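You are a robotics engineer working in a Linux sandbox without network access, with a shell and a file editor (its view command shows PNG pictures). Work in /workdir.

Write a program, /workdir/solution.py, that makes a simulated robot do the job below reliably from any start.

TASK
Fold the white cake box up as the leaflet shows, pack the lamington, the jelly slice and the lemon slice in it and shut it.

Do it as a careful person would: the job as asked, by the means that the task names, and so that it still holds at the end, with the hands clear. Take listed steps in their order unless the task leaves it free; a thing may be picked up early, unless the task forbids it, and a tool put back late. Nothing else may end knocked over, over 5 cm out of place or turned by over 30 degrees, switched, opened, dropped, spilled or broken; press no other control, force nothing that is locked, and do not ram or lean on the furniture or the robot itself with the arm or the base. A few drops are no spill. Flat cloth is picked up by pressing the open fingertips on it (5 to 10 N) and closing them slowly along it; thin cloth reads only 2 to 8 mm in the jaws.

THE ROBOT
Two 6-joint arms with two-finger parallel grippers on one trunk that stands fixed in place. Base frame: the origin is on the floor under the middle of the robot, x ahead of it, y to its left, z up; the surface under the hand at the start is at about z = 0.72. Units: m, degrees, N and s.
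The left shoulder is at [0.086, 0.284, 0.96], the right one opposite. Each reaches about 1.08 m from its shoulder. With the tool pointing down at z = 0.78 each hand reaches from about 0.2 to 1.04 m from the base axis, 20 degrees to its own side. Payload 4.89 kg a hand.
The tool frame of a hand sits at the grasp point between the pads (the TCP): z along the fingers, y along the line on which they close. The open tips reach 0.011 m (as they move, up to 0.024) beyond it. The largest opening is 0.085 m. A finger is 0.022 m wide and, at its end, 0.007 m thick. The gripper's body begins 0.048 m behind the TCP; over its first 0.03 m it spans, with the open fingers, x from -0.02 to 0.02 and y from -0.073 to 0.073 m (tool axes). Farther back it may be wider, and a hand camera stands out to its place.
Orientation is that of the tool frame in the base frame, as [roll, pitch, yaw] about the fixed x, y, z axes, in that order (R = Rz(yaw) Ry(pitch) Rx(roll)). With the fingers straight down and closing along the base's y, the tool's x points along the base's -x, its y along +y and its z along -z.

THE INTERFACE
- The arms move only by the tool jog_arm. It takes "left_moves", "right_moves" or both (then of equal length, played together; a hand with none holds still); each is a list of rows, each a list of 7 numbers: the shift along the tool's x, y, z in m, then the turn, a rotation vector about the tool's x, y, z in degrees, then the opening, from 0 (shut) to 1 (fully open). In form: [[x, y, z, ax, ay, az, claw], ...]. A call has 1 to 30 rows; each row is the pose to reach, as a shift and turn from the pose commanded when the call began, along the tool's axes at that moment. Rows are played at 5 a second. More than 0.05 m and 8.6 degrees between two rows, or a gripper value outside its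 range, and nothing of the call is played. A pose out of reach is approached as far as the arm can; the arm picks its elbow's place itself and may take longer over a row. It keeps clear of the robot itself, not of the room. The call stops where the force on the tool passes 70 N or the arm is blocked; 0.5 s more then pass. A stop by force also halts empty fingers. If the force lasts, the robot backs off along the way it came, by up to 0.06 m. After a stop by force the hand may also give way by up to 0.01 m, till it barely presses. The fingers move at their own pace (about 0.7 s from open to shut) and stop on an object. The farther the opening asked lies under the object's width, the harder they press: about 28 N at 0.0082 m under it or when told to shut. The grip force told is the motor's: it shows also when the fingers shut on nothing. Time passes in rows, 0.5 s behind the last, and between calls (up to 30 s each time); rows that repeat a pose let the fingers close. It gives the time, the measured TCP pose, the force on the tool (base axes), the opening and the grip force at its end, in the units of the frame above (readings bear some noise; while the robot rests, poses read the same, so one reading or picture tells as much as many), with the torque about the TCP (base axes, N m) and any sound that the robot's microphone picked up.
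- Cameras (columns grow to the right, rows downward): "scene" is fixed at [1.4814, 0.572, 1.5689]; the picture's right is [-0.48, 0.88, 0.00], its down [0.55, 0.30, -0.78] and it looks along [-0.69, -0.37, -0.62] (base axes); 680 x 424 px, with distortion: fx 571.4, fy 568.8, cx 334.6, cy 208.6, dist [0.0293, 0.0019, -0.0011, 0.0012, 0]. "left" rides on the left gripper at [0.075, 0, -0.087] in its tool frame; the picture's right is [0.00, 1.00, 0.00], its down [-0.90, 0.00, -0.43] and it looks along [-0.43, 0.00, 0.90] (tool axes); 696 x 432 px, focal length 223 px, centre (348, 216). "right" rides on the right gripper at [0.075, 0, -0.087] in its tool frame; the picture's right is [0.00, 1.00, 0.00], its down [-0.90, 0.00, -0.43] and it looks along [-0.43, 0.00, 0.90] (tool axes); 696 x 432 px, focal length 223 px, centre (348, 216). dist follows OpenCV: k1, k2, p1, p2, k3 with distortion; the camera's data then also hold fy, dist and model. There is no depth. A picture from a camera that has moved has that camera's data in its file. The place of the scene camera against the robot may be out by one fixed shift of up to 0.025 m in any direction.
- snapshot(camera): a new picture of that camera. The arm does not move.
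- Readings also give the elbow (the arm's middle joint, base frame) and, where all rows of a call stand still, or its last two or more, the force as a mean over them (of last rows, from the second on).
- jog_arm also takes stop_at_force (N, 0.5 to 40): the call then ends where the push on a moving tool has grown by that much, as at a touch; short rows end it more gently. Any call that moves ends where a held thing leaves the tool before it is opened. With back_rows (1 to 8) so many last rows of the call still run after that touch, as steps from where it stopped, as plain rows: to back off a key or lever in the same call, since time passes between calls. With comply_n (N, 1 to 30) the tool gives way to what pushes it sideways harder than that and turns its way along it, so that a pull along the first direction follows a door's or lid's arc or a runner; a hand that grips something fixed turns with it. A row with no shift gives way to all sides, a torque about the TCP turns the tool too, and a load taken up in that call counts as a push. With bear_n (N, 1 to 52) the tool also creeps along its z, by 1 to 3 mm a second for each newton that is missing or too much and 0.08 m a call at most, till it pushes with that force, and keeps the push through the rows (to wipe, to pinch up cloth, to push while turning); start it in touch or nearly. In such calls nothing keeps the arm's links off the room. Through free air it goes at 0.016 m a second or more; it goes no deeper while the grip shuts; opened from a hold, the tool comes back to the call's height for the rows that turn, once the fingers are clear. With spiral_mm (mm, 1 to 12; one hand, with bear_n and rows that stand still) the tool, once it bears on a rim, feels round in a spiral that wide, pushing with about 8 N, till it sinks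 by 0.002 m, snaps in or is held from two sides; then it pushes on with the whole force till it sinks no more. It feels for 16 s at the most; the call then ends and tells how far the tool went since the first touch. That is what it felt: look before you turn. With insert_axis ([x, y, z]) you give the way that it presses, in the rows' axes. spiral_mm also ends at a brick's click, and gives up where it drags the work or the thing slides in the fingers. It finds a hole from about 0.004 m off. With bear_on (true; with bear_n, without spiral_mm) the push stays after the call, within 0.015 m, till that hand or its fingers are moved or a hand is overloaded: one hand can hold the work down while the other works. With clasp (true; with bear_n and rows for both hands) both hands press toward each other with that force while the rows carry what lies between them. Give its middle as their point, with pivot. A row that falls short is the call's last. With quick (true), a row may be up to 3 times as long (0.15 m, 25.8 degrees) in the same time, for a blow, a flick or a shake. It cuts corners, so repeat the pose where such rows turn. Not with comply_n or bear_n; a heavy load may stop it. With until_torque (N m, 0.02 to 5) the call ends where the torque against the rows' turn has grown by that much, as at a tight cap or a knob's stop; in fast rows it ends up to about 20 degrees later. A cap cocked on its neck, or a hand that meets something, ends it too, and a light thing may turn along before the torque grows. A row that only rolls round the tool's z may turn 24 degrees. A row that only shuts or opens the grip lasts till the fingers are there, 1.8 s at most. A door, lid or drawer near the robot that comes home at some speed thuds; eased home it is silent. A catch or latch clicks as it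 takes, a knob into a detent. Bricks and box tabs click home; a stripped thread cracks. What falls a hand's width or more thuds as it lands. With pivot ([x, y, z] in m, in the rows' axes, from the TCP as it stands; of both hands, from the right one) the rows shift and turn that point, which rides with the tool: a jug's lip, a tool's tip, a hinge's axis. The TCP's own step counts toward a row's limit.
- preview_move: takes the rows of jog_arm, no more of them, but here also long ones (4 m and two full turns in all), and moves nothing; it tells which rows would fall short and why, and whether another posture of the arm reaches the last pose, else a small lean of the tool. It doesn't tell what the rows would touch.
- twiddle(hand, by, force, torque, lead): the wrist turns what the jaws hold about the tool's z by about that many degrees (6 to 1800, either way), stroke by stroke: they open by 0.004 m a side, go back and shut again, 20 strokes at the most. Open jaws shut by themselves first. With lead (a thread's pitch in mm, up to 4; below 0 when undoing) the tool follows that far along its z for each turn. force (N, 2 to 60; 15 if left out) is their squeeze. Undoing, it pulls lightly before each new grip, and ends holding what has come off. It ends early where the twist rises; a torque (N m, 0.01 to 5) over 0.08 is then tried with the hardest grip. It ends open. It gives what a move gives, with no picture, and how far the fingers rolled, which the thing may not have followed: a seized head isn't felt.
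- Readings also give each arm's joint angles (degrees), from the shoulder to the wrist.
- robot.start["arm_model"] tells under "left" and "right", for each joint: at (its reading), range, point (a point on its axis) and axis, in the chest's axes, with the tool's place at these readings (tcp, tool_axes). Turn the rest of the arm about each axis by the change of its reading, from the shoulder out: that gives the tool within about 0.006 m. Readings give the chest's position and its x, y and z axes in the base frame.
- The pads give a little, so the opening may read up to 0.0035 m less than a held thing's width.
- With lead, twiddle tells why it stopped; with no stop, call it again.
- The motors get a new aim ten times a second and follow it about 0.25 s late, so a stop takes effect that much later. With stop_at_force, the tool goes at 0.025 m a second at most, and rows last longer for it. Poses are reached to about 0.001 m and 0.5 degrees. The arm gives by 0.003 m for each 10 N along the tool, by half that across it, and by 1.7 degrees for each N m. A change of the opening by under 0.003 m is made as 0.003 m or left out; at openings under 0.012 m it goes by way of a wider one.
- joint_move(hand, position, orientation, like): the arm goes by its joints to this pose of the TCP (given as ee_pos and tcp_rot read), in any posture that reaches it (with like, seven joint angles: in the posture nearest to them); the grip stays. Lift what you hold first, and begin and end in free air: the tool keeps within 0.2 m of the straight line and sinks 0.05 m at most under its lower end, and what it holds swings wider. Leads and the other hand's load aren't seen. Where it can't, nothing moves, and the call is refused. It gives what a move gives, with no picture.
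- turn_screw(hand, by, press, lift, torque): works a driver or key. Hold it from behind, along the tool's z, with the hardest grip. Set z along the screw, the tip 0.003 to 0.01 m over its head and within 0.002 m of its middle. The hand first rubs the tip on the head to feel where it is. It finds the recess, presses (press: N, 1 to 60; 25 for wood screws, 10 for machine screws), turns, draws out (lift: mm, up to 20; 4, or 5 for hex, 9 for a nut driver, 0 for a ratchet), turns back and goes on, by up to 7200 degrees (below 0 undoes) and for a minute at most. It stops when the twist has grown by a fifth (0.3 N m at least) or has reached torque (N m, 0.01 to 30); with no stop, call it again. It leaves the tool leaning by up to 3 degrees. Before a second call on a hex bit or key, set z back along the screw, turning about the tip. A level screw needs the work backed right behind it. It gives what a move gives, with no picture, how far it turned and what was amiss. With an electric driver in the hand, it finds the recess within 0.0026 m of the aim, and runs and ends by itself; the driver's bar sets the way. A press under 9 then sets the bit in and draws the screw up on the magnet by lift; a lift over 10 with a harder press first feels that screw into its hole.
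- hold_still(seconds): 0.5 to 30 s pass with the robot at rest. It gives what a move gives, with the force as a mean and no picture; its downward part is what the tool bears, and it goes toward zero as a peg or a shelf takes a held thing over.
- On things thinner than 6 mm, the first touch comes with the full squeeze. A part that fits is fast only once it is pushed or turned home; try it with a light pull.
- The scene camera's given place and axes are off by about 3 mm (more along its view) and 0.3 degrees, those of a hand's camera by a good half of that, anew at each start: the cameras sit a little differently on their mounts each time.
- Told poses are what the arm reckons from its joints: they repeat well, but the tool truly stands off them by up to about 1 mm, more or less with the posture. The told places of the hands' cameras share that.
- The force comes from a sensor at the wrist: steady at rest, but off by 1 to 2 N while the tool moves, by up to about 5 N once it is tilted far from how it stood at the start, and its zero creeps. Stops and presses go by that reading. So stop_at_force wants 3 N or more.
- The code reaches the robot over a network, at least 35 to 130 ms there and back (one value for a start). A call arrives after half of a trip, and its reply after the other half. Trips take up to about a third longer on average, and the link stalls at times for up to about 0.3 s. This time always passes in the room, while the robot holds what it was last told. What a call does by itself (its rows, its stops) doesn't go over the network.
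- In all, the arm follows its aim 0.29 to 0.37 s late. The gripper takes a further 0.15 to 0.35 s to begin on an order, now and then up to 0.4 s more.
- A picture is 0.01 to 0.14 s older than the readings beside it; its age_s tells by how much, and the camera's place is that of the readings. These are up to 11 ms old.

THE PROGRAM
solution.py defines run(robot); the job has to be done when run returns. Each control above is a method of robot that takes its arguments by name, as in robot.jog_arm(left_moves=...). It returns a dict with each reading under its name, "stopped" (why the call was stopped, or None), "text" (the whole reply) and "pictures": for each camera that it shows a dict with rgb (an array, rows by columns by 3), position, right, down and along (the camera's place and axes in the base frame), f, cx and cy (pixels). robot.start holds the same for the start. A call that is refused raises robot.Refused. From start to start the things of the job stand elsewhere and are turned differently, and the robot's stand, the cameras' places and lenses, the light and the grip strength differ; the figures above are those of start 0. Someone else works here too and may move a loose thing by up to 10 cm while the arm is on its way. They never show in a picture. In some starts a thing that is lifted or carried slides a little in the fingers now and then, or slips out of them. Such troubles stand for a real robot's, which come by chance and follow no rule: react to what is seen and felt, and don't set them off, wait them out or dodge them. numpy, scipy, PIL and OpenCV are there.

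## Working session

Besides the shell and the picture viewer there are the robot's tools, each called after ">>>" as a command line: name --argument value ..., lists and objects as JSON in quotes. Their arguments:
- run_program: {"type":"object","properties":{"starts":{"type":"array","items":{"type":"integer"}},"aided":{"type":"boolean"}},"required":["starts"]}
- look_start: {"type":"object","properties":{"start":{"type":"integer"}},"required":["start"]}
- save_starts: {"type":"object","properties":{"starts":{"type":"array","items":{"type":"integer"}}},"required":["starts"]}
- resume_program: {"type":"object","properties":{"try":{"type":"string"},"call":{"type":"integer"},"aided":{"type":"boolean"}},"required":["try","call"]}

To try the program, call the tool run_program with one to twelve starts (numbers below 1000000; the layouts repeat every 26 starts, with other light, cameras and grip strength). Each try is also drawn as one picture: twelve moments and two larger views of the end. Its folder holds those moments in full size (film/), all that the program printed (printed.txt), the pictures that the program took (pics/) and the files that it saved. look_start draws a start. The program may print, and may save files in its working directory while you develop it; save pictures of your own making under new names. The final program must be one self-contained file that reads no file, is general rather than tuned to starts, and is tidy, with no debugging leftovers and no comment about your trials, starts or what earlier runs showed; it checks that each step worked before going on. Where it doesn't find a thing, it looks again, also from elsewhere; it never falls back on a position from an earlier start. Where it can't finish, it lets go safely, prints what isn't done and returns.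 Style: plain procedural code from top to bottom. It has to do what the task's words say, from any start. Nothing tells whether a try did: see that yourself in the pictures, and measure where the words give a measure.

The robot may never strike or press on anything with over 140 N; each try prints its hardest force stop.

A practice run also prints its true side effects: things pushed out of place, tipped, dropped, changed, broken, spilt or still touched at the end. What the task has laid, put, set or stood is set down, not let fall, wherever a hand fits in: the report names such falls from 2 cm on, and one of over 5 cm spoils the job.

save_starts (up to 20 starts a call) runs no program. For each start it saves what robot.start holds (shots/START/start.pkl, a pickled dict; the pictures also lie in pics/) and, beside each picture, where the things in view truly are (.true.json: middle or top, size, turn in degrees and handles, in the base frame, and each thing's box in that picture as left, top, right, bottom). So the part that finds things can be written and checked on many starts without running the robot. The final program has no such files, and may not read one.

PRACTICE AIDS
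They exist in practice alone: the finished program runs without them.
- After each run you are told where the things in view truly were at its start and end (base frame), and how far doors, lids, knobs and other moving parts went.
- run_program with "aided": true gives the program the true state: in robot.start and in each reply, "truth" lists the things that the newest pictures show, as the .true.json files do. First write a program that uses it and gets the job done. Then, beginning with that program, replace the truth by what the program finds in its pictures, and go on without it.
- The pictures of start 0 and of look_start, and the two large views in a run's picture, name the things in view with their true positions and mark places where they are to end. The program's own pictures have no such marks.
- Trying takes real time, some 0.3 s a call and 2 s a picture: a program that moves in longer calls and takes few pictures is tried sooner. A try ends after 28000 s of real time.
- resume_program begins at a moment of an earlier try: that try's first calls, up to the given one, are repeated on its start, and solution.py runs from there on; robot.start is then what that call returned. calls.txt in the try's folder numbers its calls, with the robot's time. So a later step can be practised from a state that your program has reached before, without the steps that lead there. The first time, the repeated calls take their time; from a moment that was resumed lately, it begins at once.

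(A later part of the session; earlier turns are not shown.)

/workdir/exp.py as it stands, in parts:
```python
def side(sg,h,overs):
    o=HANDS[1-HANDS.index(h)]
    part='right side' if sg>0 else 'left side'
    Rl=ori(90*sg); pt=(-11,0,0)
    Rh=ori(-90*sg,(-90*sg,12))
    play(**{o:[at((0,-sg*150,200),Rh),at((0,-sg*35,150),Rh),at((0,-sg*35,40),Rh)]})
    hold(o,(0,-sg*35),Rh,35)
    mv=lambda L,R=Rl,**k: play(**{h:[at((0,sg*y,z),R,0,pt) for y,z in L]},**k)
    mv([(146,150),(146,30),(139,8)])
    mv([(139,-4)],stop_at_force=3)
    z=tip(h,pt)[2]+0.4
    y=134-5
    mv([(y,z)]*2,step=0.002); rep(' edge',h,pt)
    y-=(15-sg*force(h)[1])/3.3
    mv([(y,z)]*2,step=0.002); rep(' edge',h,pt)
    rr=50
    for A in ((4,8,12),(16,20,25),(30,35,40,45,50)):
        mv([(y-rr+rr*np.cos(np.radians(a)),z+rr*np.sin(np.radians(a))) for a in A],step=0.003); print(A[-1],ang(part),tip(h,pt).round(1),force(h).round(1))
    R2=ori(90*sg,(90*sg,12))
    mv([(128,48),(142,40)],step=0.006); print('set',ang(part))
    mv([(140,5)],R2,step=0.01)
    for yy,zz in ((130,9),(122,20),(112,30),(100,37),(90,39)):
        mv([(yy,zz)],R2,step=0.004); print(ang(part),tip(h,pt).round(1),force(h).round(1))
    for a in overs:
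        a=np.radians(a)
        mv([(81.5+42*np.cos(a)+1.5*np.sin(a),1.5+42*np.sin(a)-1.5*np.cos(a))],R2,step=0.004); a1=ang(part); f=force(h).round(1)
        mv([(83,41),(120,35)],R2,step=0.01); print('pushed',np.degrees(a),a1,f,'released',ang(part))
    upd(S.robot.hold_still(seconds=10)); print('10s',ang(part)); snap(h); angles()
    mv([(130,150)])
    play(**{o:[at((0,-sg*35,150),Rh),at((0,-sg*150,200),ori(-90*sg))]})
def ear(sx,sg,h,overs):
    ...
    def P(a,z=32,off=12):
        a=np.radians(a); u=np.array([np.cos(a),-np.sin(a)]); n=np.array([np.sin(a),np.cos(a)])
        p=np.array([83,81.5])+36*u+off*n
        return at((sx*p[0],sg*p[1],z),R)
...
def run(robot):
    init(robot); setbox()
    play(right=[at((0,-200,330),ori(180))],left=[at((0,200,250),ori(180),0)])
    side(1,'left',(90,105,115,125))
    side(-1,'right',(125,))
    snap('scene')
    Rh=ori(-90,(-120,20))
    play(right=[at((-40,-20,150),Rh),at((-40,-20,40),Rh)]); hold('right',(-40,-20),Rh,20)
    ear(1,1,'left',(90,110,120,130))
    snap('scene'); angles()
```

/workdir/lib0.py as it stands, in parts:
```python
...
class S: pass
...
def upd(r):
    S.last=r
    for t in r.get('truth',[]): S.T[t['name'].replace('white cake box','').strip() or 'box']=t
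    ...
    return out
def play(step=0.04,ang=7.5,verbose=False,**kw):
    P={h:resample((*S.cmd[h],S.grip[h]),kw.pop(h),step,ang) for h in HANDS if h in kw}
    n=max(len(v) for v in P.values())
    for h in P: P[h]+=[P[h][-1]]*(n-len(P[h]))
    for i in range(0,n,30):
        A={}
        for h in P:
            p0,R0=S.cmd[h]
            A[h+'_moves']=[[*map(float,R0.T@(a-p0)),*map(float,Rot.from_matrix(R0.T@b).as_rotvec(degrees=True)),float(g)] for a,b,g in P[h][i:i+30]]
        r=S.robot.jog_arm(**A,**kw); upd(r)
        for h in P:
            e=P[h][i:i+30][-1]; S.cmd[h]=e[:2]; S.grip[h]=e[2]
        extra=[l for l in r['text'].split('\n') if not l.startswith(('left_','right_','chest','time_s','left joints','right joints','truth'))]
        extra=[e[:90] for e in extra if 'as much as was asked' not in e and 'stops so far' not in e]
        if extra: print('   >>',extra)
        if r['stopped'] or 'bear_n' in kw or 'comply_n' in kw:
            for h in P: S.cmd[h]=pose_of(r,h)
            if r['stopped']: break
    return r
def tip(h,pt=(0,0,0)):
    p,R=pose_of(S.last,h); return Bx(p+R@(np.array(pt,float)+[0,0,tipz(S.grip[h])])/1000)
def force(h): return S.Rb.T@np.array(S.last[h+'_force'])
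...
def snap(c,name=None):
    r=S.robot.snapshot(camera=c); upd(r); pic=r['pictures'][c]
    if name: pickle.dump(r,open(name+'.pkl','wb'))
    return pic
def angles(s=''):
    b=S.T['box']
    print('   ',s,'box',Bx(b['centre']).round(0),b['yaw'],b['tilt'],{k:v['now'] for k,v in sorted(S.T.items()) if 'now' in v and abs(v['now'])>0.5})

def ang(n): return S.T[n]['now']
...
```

>>> run_program --starts '[0]' --aided true

```text
start 0: the program ran to its end; ended at 150 s after 72 calls; force stops 1, the hardest at 70 N; side effects: cake box is still touched; picture: runs/010_start0/film.png
truly, at the start (base frame, m): white cake box middle [0.63, 0.129, 0.721], turned 111.0 degrees; lamington middle [0.946, 0.124, 0.743], turned 146.0 degrees; white cake box inside top [0.628, 0.129, 0.723], turned 111.0 degrees; jelly slice middle [0.9, 0.065, 0.742], turned 139.0 degrees; lemon slice middle [0.854, 0.006, 0.742], turned 144.0 degrees; cake box leaflet middle [0.645, -0.236, 0.853], turned -174.0 degrees; white cake box right front ear middle [0.697, 0.27, 0.721], turned to -0.0 degrees (shut 90.0, open 0.0); white cake box right side middle [0.592, 0.231, 0.721], turned to -0.0 degrees (shut 90.0, open 0.0); white cake box left back ear middle [0.563, -0.011, 0.721], turned to 0.0 degrees (shut 90.0, open 0.0); white cake box left lid wing middle [0.454, -0.041, 0.721], turned to 0.0 degrees (shut 90.0, open 0.0); white cake box right back ear middle [0.487, 0.191, 0.721], turned to 0.0 degrees (shut 90.0, open 0.0); white cake box left side middle [0.668, 0.028, 0.721], turned to -0.0 degrees (shut 90.0, open 0.0); white cake box lid middle [0.423, 0.051, 0.721], turned to 0.0 degrees (shut 90.0, open 0.0); white cake box front wall middle [0.736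, 0.169, 0.721], turned to -0.0 degrees (shut 90.0, open 0.0); white cake box back wall middle [0.524, 0.089, 0.721], turned to -0.0 degrees (shut 90.0, open 0.0); white cake box wall top middle [0.764, 0.18, 0.721], turned to -0.0 degrees (shut 90.0, open 0.0)
truly, at the end (base frame, m): white cake box middle [0.628, 0.138, 0.721], turned 111.0 degrees; lamington middle [0.946, 0.124, 0.743], turned 146.0 degrees; white cake box inside top [0.627, 0.137, 0.723], turned 111.0 degrees; jelly slice middle [0.9, 0.065, 0.742], turned 139.0 degrees; lemon slice middle [0.854, 0.006, 0.742], turned 144.0 degrees; white cake box back wall middle [0.523, 0.097, 0.722], turned to 0.0 degrees (shut 90.0, open 0.0); white cake box left side middle [0.668, 0.037, 0.722], turned to 0.0 degrees (shut 90.0, open 0.0); white cake box left back ear middle [0.563, -0.003, 0.722], turned to 0.0 degrees (shut 90.0, open 0.0); white cake box right side middle [0.593, 0.23, 0.742], turned to 50.0 degrees (shut 90.0, open 0.0); white cake box right back ear middle [0.488, 0.189, 0.742], turned to 0.0 degrees (shut 90.0, open 0.0); white cake box right front ear middle [0.698, 0.271, 0.741], turned to -1.4 degrees (shut 90.0, open 0.0); white cake box front wall middle [0.734, 0.179, 0.722], turned to 0.0 degrees (shut 90.0, open 0.0); white cake box left front ear middle [0.772, 0.078, 0.722], turned to 0.1 degrees (shut 90.0, open 0.0); white cake box lid middle [0.422, 0.058, 0.722], turned to -0.0 degrees (shut 90.0, open 0.0); white cake box wall top middle [0.762, 0.19, 0.722], turned to -0.0 degrees (shut 90.0, open 0.0); white cake box left lid wing middle [0.454, -0.034, 0.722], turned to 0.0 degrees (shut 90.0, open 0.0)
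truly, parts that move: white cake box right front ear turns from 90 (shut) to 0 (open) degrees: -0 at the start, -3.4 to -0 on the way, -1.4 at the end; white cake box right side turns from 90 (shut) to 0 (open) degrees: -0 at the start, -0 to 122.8 on the way, 50 at the end; white cake box left back ear turns from 90 (shut) to 0 (open) degrees: 0 at the start, 0 to 0 on the way, 0 at the end; white cake box left lid wing turns from 90 (shut) to 0 (open) degrees: 0 at the start, 0 to 0 on the way, 0 at the end; white cake box right back ear turns from 90 (shut) to 0 (open) degrees: 0 at the start, 0 to 0 on the way, 0 at the end; white cake box left side turns from 90 (shut) to 0 (open) degrees: -0 at the start, -0 to -0 on the way, 0 at the end; white cake box lid turns from 90 (shut) to 0 (open) degrees: 0 at the start, 0 to 0 on the way, -0 at the end; white cake box front wall turns from 90 (shut) to 0 (open) degrees: -0 at the start, -0 to -0 on the way, 0 at the end
0 | other F [-0.4  0.3 -0.2]
17.9  edge left tip [ -0.1 133.9   0.1] F [ 0.8 15.1  0.2] err [-0.1  4.5 -0.1] w 0.0 | other F [-8.9 -3.2 34.9]
18.9  edge left tip [ -0.1 133.7   0.1] F [ 1.  14.9  0.3] err [-0.1  4.4 -0.1] w 0.0 | other F [-9.  -3.4 34.5]
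12 9.9 [  0.  132.5   9.1] [ 0.3 12.7 -1.1]
25 22.7 [ -0.1 129.4  20.3] [-0.7 13.6  0.3]
50 50.0 [ -0.1 115.   40.7] [-1.9 12.6  7.3]
set 21.1
21.1 [ -0.  130.    8.9] [-0.1  0.6 -0.5]
32.7 [ -0.3 123.6  19.8] [-0.6  5.2  0.3]
49.6 [ -0.  113.3  29.9] [ 0.8  4.7 -0.8]
65.7 [ -0.1 100.7  37.1] [-0.2  4.8  0.5]
77.0 [ 0.5 90.8 38.9] [ 0.5  3.6 -0.9]
pushed 90.0 87.8 [-0.8  4.  -2.5] released 43.4
pushed 105.00000000000001 102.5 [-0.   4.7 -1.6] released 50.2
pushed 115.0 112.8 [ 0.1  4.8 -1. ] released 55.8
pushed 125.00000000000001 122.8 [-0.1  4.5 -0.3] released 61.7
10s 61.6
     box [ 3. -1.  1.] 111.0 0 {'right side': 61.6}
74.7 hold left tip [ 0.4 34.8  4.7] F [-8.   3.7 33.8] err [0. 0. 0.] w 0.0 | other F [-0.1  0.4 -0.1]
   >> ['stopped in row 6 (right hand): the force on the tool passed its limit at 70 N (the reading']
79.8  edge right tip [  -0.5 -129.6    0.6] F [ 0.2 -0.5  0.1] err [-0.4 -0.7 -0. ] w 0.0 | other F [-0.3  0.6  0.2]
81.3  edge right tip [  -0.1 -124.8    0.3] F [-0.7 -0.4  0.2] err [-0.  -0.3 -0.3] w 0.0 | other F [-0.4  0.4  0. ]
12 0.0 [  -0.1 -123.9   11.2] [ 0.2 -0.1 -0.3]
25 0.0 [  -0. -120.   22.] [-0.2 -0.  -0.2]
50 0.0 [  -0.6 -107.5   38.4] [ 0.2  0.  -0.7]
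set 0.0
0.0 [  -0.3 -130.5    8.5] [ 0.7 -0.1  0.2]
0.0 [  -0.3 -122.8   19.3] [ 0.3 -0.2 -0.2]
0.0 [  -0.2 -112.8   29.1] [ 0.2 -0.3 -0.1]
0.0 [  -0.  -100.5   36.8] [0.3 0.6 0.4]
0.0 [ -0.2 -90.9  38.6] [0.5 0.  0. ]
pushed 125.00000000000001 0.0 [ 0.  -0.2  0.3] released 0.0
10s 0.0
     box [0. 9. 1.] 112.0 0 {'right side': 61.5}
122.1 hold right tip [-41.  -20.5   6.2] F [-5.2  0.4 19.9] err [0. 0. 0.] w 0.0 | other F [-0.6  0.2  0. ]
     box [1. 9. 1.] 111.0 0 {'right front ear': -1.4, 'right side': 50.0}
right front ear 90 -1.4 [-0.8 -0.   0.1] released -1.4
     box [1. 9. 1.] 111.0 0 {'right front ear': -1.4, 'right side': 50.0}
right front ear 110 -1.4 [-0.2  0.4 -0.4] released -1.4
     box [1. 9. 1.] 111.0 0 {'right front ear': -1.4, 'right side': 50.0}
right front ear 120 -1.4 [-0.   0.4 -0.1] released -1.4
     box [1. 9. 1.] 111.0 0 {'right front ear': -1.4, 'right side': 50.0}
right front ear 130 -1.4 [0.4 0.3 0.1] released -1.4
     box [1. 9. 1.] 111.0 0 {'right front ear': -1.4, 'right side': 50.0}
```

```bash
cd /workdir; head -22 $(ls -d runs/* | tail -1)/printed.txt | cut -c1-150
```

```text
box [0.63, 0.129, 0.721] 111.0 0
9.9 hold right tip [ -0.3 -34.2   4.9] F [-10.6  -1.1  33.3] err [0. 0. 0.] w 0.0 | other F [-0.4  0.3 -0.2]
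17.9  edge left tip [ -0.1 133.9   0.1] F [ 0.8 15.1  0.2] err [-0.1  4.5 -0.1] w 0.0 | other F [-8.9 -3.2 34.9]
18.9  edge left tip [ -0.1 133.7   0.1] F [ 1.  14.9  0.3] err [-0.1  4.4 -0.1] w 0.0 | other F [-9.  -3.4 34.5]
12 9.9 [  0.  132.5   9.1] [ 0.3 12.7 -1.1]
25 22.7 [ -0.1 129.4  20.3] [-0.7 13.6  0.3]
50 50.0 [ -0.1 115.   40.7] [-1.9 12.6  7.3]
set 21.1
21.1 [ -0.  130.    8.9] [-0.1  0.6 -0.5]
32.7 [ -0.3 123.6  19.8] [-0.6  5.2  0.3]
49.6 [ -0.  113.3  29.9] [ 0.8  4.7 -0.8]
65.7 [ -0.1 100.7  37.1] [-0.2  4.8  0.5]
77.0 [ 0.5 90.8 38.9] [ 0.5  3.6 -0.9]
pushed 90.0 87.8 [-0.8  4.  -2.5] released 43.4
pushed 105.00000000000001 102.5 [-0.   4.7 -1.6] released 50.2
pushed 115.0 112.8 [ 0.1  4.8 -1. ] released 55.8
pushed 125.00000000000001 122.8 [-0.1  4.5 -0.3] released 61.7
10s 61.6
     box [ 3. -1.  1.] 111.0 0 {'right side': 61.6}
74.7 hold left tip [ 0.4 34.8  4.7] F [-8.   3.7 33.8] err [0. 0. 0.] w 0.0 | other F [-0.1  0.4 -0.1]
   >> ['stopped in row 6 (right hand): the force on the tool passed its limit at 70 N (the reading']
79.8  edge right tip [  -0.5 -129.6    0.6] F [ 0.2 -0.5  0.1] err [-0.4 -0.7 -0. ] w 0.0 | other F [-0.3  0.6  0.2]
```

```bash
cd /workdir; d=$(ls -d runs/* | tail -1); grep '>>' $d/printed.txt; ls $d/film; sed -n 30,38p $d/calls.txt; python3 -c "
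from PIL import Image
import glob
fs=sorted(glob.glob('$d/film/*.png'))[5:9]
ims=[Image.open(f) for f in fs]; w,h=ims[0].size
W=Image.new('RGB',(2*w,2*h))
for k,i in enumerate(ims): W.paste(i,((k%2)*w,(k//2)*h))
W.save('tmp/m.png')"
```

```text
   >> ['stopped in row 6 (right hand): the force on the tool passed its limit at 70 N (the reading']
00_0s.png
01_15s.png
02_27s.png
03_43s.png
04_54s.png
05_71s.png
06_83s.png
07_95s.png
08_113s.png
09_131s.png
10_149s.png
11_150s.png
30 66.3 s jog_arm
31 68.6 s jog_arm
32 71.1 s jog_arm
33 71.9 s jog_arm
34 73.2 s jog_arm
35 74.7 s jog_arm
36 76.7 s jog_arm
37 77.6 s jog_arm
38 79.8 s jog_arm
```

View /workdir/tmp/m.png

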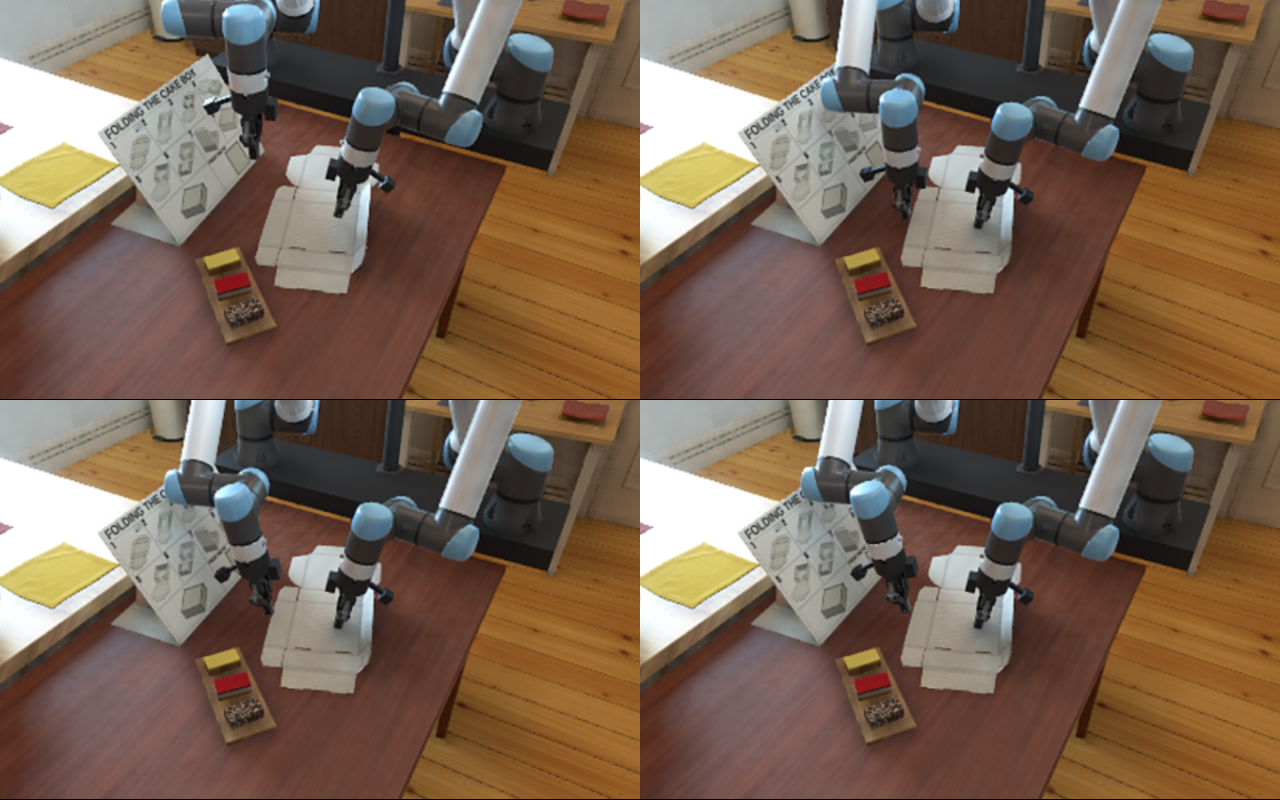

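```bash
cd /workdir; python3 - <<'EOF'
s=open('lib0.py').read()
s=s.replace("def play(step","""def ease(start,P):
    \"\"\"split the last rows so that the tool slows down\"\"\"
    prev=P[-2] if len(P)>1 else start
    d=np.linalg.norm(P[-1][0]-prev[0])
    if d<0.008: return P
    p0,R0,g=prev; p,R,g=P[-1]; rv=Rot.from_matrix(R0.T@R).as_rotvec()
    return P[:-1]+[(p0+(p-p0)*k,R0@Rot.from_rotvec(rv*k).as_matrix(),g) for k in (0.5,0.8,0.95,1)]
def play(step""")
s=s.replace("    n=max(len(v) for v in P.values())","    if 'stop_at_force' not in kw: P={h:ease((*S.cmd[h],0),P[h]) for h in P}\n    n=max(len(v) for v in P.values())")
open('lib0.py','w').write(s)
s=open('exp.py').read()
s=s.replace("""        a=np.radians(a)
        mv([(81.5+42*np.cos(a)+1.5*np.sin(a),1.5+42*np.sin(a)-1.5*np.cos(a))],R2,step=0.004); a1=ang(part); f=force(h).round(1)
        mv([(83,41),(120,35)],R2,step=0.01); print('pushed',np.degrees(a),a1,f,'released',ang(part))
""","""        a,wait=a
        Q=lambda b:(81.5+42*np.cos(np.radians(b))+1.5*np.sin(np.radians(b)),1.5+42*np.sin(np.radians(b))-1.5*np.cos(np.radians(b)))
        mv([Q(b) for b in np.arange(90,a+0.1,5)],R2,step=0.006); a1=ang(part); f=force(h).round(1); t=tip(h,pt).round(1)
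        if wait: upd(S.robot.hold_still(seconds=wait)); print('   after wait',force(h).round(1))
        mv([Q(b) for b in np.arange(a,89,-10)]+[(120,35)],R2,step=0.01); print('pushed',a,wait,a1,f,t,'released',ang(part))
""")
s=s.replace("side(1,'left',(90,105,115,125))","side(1,'left',((125,0),(125,0),(125,20),(145,0),(160,0),(175,0)))").replace("side(-1,'right',(125,))","side(-1,'right',((175,0),))")
s=s.replace("ear(1,1,'left',(90,110,120,130))","ear(1,1,'left',(90,120,140))").replace("a0=a-60","a0=a//2-20")
s=s.replace("    upd(S.robot.hold_still(seconds=10)); print('10s',ang(part)); snap(h); angles()","    snap(h); angles()")
s=s.replace("mv([(yy,zz)],R2,step=0.004); print(ang(part),tip(h,pt).round(1),force(h).round(1))","mv([(yy,zz)],R2,step=0.005)")
open('exp.py','w').write(s)
EOF
cat lib0.py exp.py > solution.py
```

```text
(no output)
```

>>> run_program --starts '[0]' --aided true

```text
start 0: the program ran to its end; ended at 186 s after 73 calls; force stops 0; side effects: cake box is still touched; picture: runs/011_start0/film.png
truly, at the start (base frame, m): white cake box middle [0.63, 0.129, 0.721], turned 111.0 degrees; lamington middle [0.946, 0.124, 0.743], turned 146.0 degrees; white cake box inside top [0.628, 0.129, 0.723], turned 111.0 degrees; jelly slice middle [0.9, 0.065, 0.742], turned 139.0 degrees; lemon slice middle [0.854, 0.006, 0.742], turned 144.0 degrees; cake box leaflet middle [0.645, -0.236, 0.853], turned -174.0 degrees; white cake box right front ear middle [0.697, 0.27, 0.721], turned to -0.0 degrees (shut 90.0, open 0.0); white cake box right side middle [0.592, 0.231, 0.721], turned to -0.0 degrees (shut 90.0, open 0.0); white cake box left back ear middle [0.563, -0.011, 0.721], turned to 0.0 degrees (shut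 90.0, open 0.0); white cake box left lid wing middle [0.454, -0.041, 0.721], turned to 0.0 degrees (shut 90.0, open 0.0); white cake box right back ear middle [0.487, 0.191, 0.721], turned to 0.0 degrees (shut 90.0, open 0.0); white cake box left side middle [0.668, 0.028, 0.721], turned to -0.0 degrees (shut 90.0, open 0.0); white cake box lid middle [0.423, 0.051, 0.721], turned to 0.0 degrees (shut 90.0, open 0.0); white cake box front wall middle [0.736, 0.169, 0.721], turned to -0.0 degrees (shut 90.0, open 0.0); white cake box back wall middle [0.524, 0.089, 0.721], turned to -0.0 degrees (shut 90.0, open 0.0); white cake box wall top middle [0.764, 0.18, 0.721], turned to -0.0 degrees (shut 90.0, open 0.0)
truly, at the end (base frame, m): white cake box middle [0.634, 0.13, 0.721], turned 110.0 degrees; lamington middle [0.946, 0.124, 0.743], turned 146.0 degrees; white cake box inside top [0.633, 0.129, 0.723], turned 110.0 degrees; jelly slice middle [0.9, 0.065, 0.742], turned 139.0 degrees; lemon slice middle [0.854, 0.006, 0.742], turned 144.0 degrees; white cake box back wall middle [0.528, 0.09, 0.721], turned to 0.0 degrees (shut 90.0, open 0.0); white cake box left side middle [0.664, 0.051, 0.748], turned to 84.0 degrees (shut 90.0, open 0.0); white cake box left back ear middle [0.57, -0.003, 0.746], turned to -37.5 degrees (shut 90.0, open 0.0); white cake box right side middle [0.596, 0.231, 0.724], turned to 6.2 degrees (shut 90.0, open 0.0); white cake box right back ear middle [0.491, 0.192, 0.724], turned to -0.0 degrees (shut 90.0, open 0.0); white cake box right front ear middle [0.702, 0.271, 0.724], turned to -0.0 degrees (shut 90.0, open 0.0); white cake box front wall middle [0.74, 0.17, 0.722], turned to 0.0 degrees (shut 90.0, open 0.0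); white cake box wall top middle [0.768, 0.18, 0.722], turned to -0.0 degrees (shut 90.0, open 0.0); white cake box left front ear middle [0.77, 0.072, 0.746], turned to -37.5 degrees (shut 90.0, open 0.0); white cake box lid middle [0.427, 0.053, 0.722], turned to -0.0 degrees (shut 90.0, open 0.0); white cake box inner wall middle [0.796, 0.19, 0.722], turned to -0.0 degrees (shut 90.0, open 0.0)
truly, parts that move: white cake box right front ear turns from 90 (shut) to 0 (open) degrees: -0 at the start, -0 to -0 on the way, -0 at the end; white cake box right side turns from 90 (shut) to 0 (open) degrees: -0 at the start, -0 to 22.4 on the way, 6.2 at the end; white cake box left back ear turns from 90 (shut) to 0 (open) degrees: 0 at the start, -77.6 to 0 on the way, -37.5 at the end; white cake box left lid wing turns from 90 (shut) to 0 (open) degrees: 0 at the start, 0 to 0 on the way, 0 at the end; white cake box right back ear turns from 90 (shut) to 0 (open) degrees: 0 at the start, 0 to 0 on the way, -0 at the end; white cake box left side turns from 90 (shut) to 0 (open) degrees: -0 at the start, -0 to 161.2 on the way, 84 at the end; white cake box lid turns from 90 (shut) to 0 (open) degrees: 0 at the start, 0 to 0 on the way, -0 at the end; white cake box front wall turns from 90 (shut) to 0 (open) degrees: -0 at the start, -0 to -0 on the way, 0 at the end
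box [0.63, 0.129, 0.721] 111.0 0
11.7 hold right tip [ -0.4 -34.3   4.9] F [-10.2  -1.7  33.4] err [0. 0. 0.] w 0.0 | other F [-0.8 -0.3 -0.3]
20.1  edge left tip [  0.4 134.1   0.1] F [ 0.1 15.1  0.5] err [ 0.4  4.7 -0.1] w 0.0 | other F [-8.5 -3.2 34.9]
21.1  edge left tip [  0.4 134.    0.1] F [ 0.6 14.6  0.6] err [ 0.3  4.6 -0.1] w 0.0 | other F [-8.4 -3.4 35. ]
12 9.9 [  0.4 132.7   8.9] [ 2.5 12.  -1.5]
25 22.4 [  0.  129.6  20.5] [ 0.7 13.1  0.4]
50 5.1 [ -0.8 111.1  38.5] [-0.4  0.3 -0.1]
set 5.1
pushed 125 0 6.3 [-0.3 -0.1 -0.4] [-0.7 58.  36.3] released 6.3
pushed 125 0 6.3 [ 0.1  0.4 -0.4] [-0.4 58.3 37.3] released 6.3
   after wait [ 0.   0.3 -0.4]
pushed 125 20 6.3 [ 0.2  0.3 -0.3] [-0.9 58.4 37.1] released 6.3
pushed 145 0 6.2 [-0.2  0.5 -0.2] [-0.4 47.3 26.7] released 6.2
pushed 160 0 6.2 [-0.2  0.3 -0.2] [-0.2 42.  17.1] released 6.2
pushed 175 0 6.2 [-0.2  0.9  1.7] [-0.2 39.7  7.4] released 6.2
     box [ 3. -1.  1.] 111.0 0 {'right side': 6.2}
115.0 hold left tip [-0.8 34.6  4.8] F [-7.   3.4 33.7] err [0. 0. 0.] w 0.0 | other F [0.4 0.1 0.4]
120.4  edge right tip [  -0.2 -135.2    0.3] F [  0.4 -19.4   2.8] err [-0.1 -6.  -0.3] w 0.0 | other F [-6.9  4.8 36. ]
121.5  edge right tip [  -0.1 -135.2    0.3] F [ -0.3 -16.3   2.7] err [-0.  -4.7 -0.3] w 0.0 | other F [-6.8  5.3 36.1]
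12 10.3 [  -0.2 -134.2    9.5] [  1.2 -17.4  -1.4]
25 23.6 [  -0.2 -130.4   21.6] [  0.9 -16.9   1.8]
50 51.3 [   0.1 -115.5   41.7] [ -1.8 -11.6   7.4]
set 21.7
pushed 175 0 161.2 [ -7.5 -12.8  21.9] [  0.2 -41.5  16.5] released 84.0
     box [ 3. -0.  1.] 111.0 0 {'left back ear': -37.5, 'left front ear': -37.5, 'left side': 84.0, 'right side': 6.2}
159.5 hold right tip [-40.4 -18.2   6.1] F [-5.3 -0.1 19.2] err [0. 0. 0.] w 0.0 | other F [-0.2  0.4 -0.4]
     box [ 4. -0.  1.] 111.0 0 {'left back ear': -37.5, 'left front ear': -37.5, 'left side': 84.0, 'right side': 6.2}
right front ear 90 -0.0 [ 0.2 -0.3 -0.2] released -0.0
     box [ 4. -0.  1.] 111.0 0 {'left back ear': -37.5, 'left front ear': -37.5, 'left side': 84.0, 'right side': 6.2}
right front ear 120 -0.0 [-0.2  0.2  0.1] released -0.0
     box [ 4. -0.  1.] 110.0 0 {'left back ear': -37.5, 'left front ear': -37.5, 'left side': 84.0, 'right side': 6.2}
right front ear 140 -0.0 [-0.2  0.2  0.6] released -0.0
     box [ 4. -0.  1.] 110.0 0 {'left back ear': -37.5, 'left front ear': -37.5, 'left side': 84.0, 'right side': 6.2}
```

```bash
cd /workdir; head -12 $(ls -d runs/* | tail -1)/printed.txt | cut -c1-150
```

```text
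box [0.63, 0.129, 0.721] 111.0 0
11.7 hold right tip [ -0.4 -34.3   4.9] F [-10.2  -1.7  33.4] err [0. 0. 0.] w 0.0 | other F [-0.8 -0.3 -0.3]
20.1  edge left tip [  0.4 134.1   0.1] F [ 0.1 15.1  0.5] err [ 0.4  4.7 -0.1] w 0.0 | other F [-8.5 -3.2 34.9]
21.1  edge left tip [  0.4 134.    0.1] F [ 0.6 14.6  0.6] err [ 0.3  4.6 -0.1] w 0.0 | other F [-8.4 -3.4 35. ]
12 9.9 [  0.4 132.7   8.9] [ 2.5 12.  -1.5]
25 22.4 [  0.  129.6  20.5] [ 0.7 13.1  0.4]
50 5.1 [ -0.8 111.1  38.5] [-0.4  0.3 -0.1]
set 5.1
pushed 125 0 6.3 [-0.3 -0.1 -0.4] [-0.7 58.  36.3] released 6.3
pushed 125 0 6.3 [ 0.1  0.4 -0.4] [-0.4 58.3 37.3] released 6.3
   after wait [ 0.   0.3 -0.4]
pushed 125 20 6.3 [ 0.2  0.3 -0.3] [-0.9 58.4 37.1] released 6.3
```

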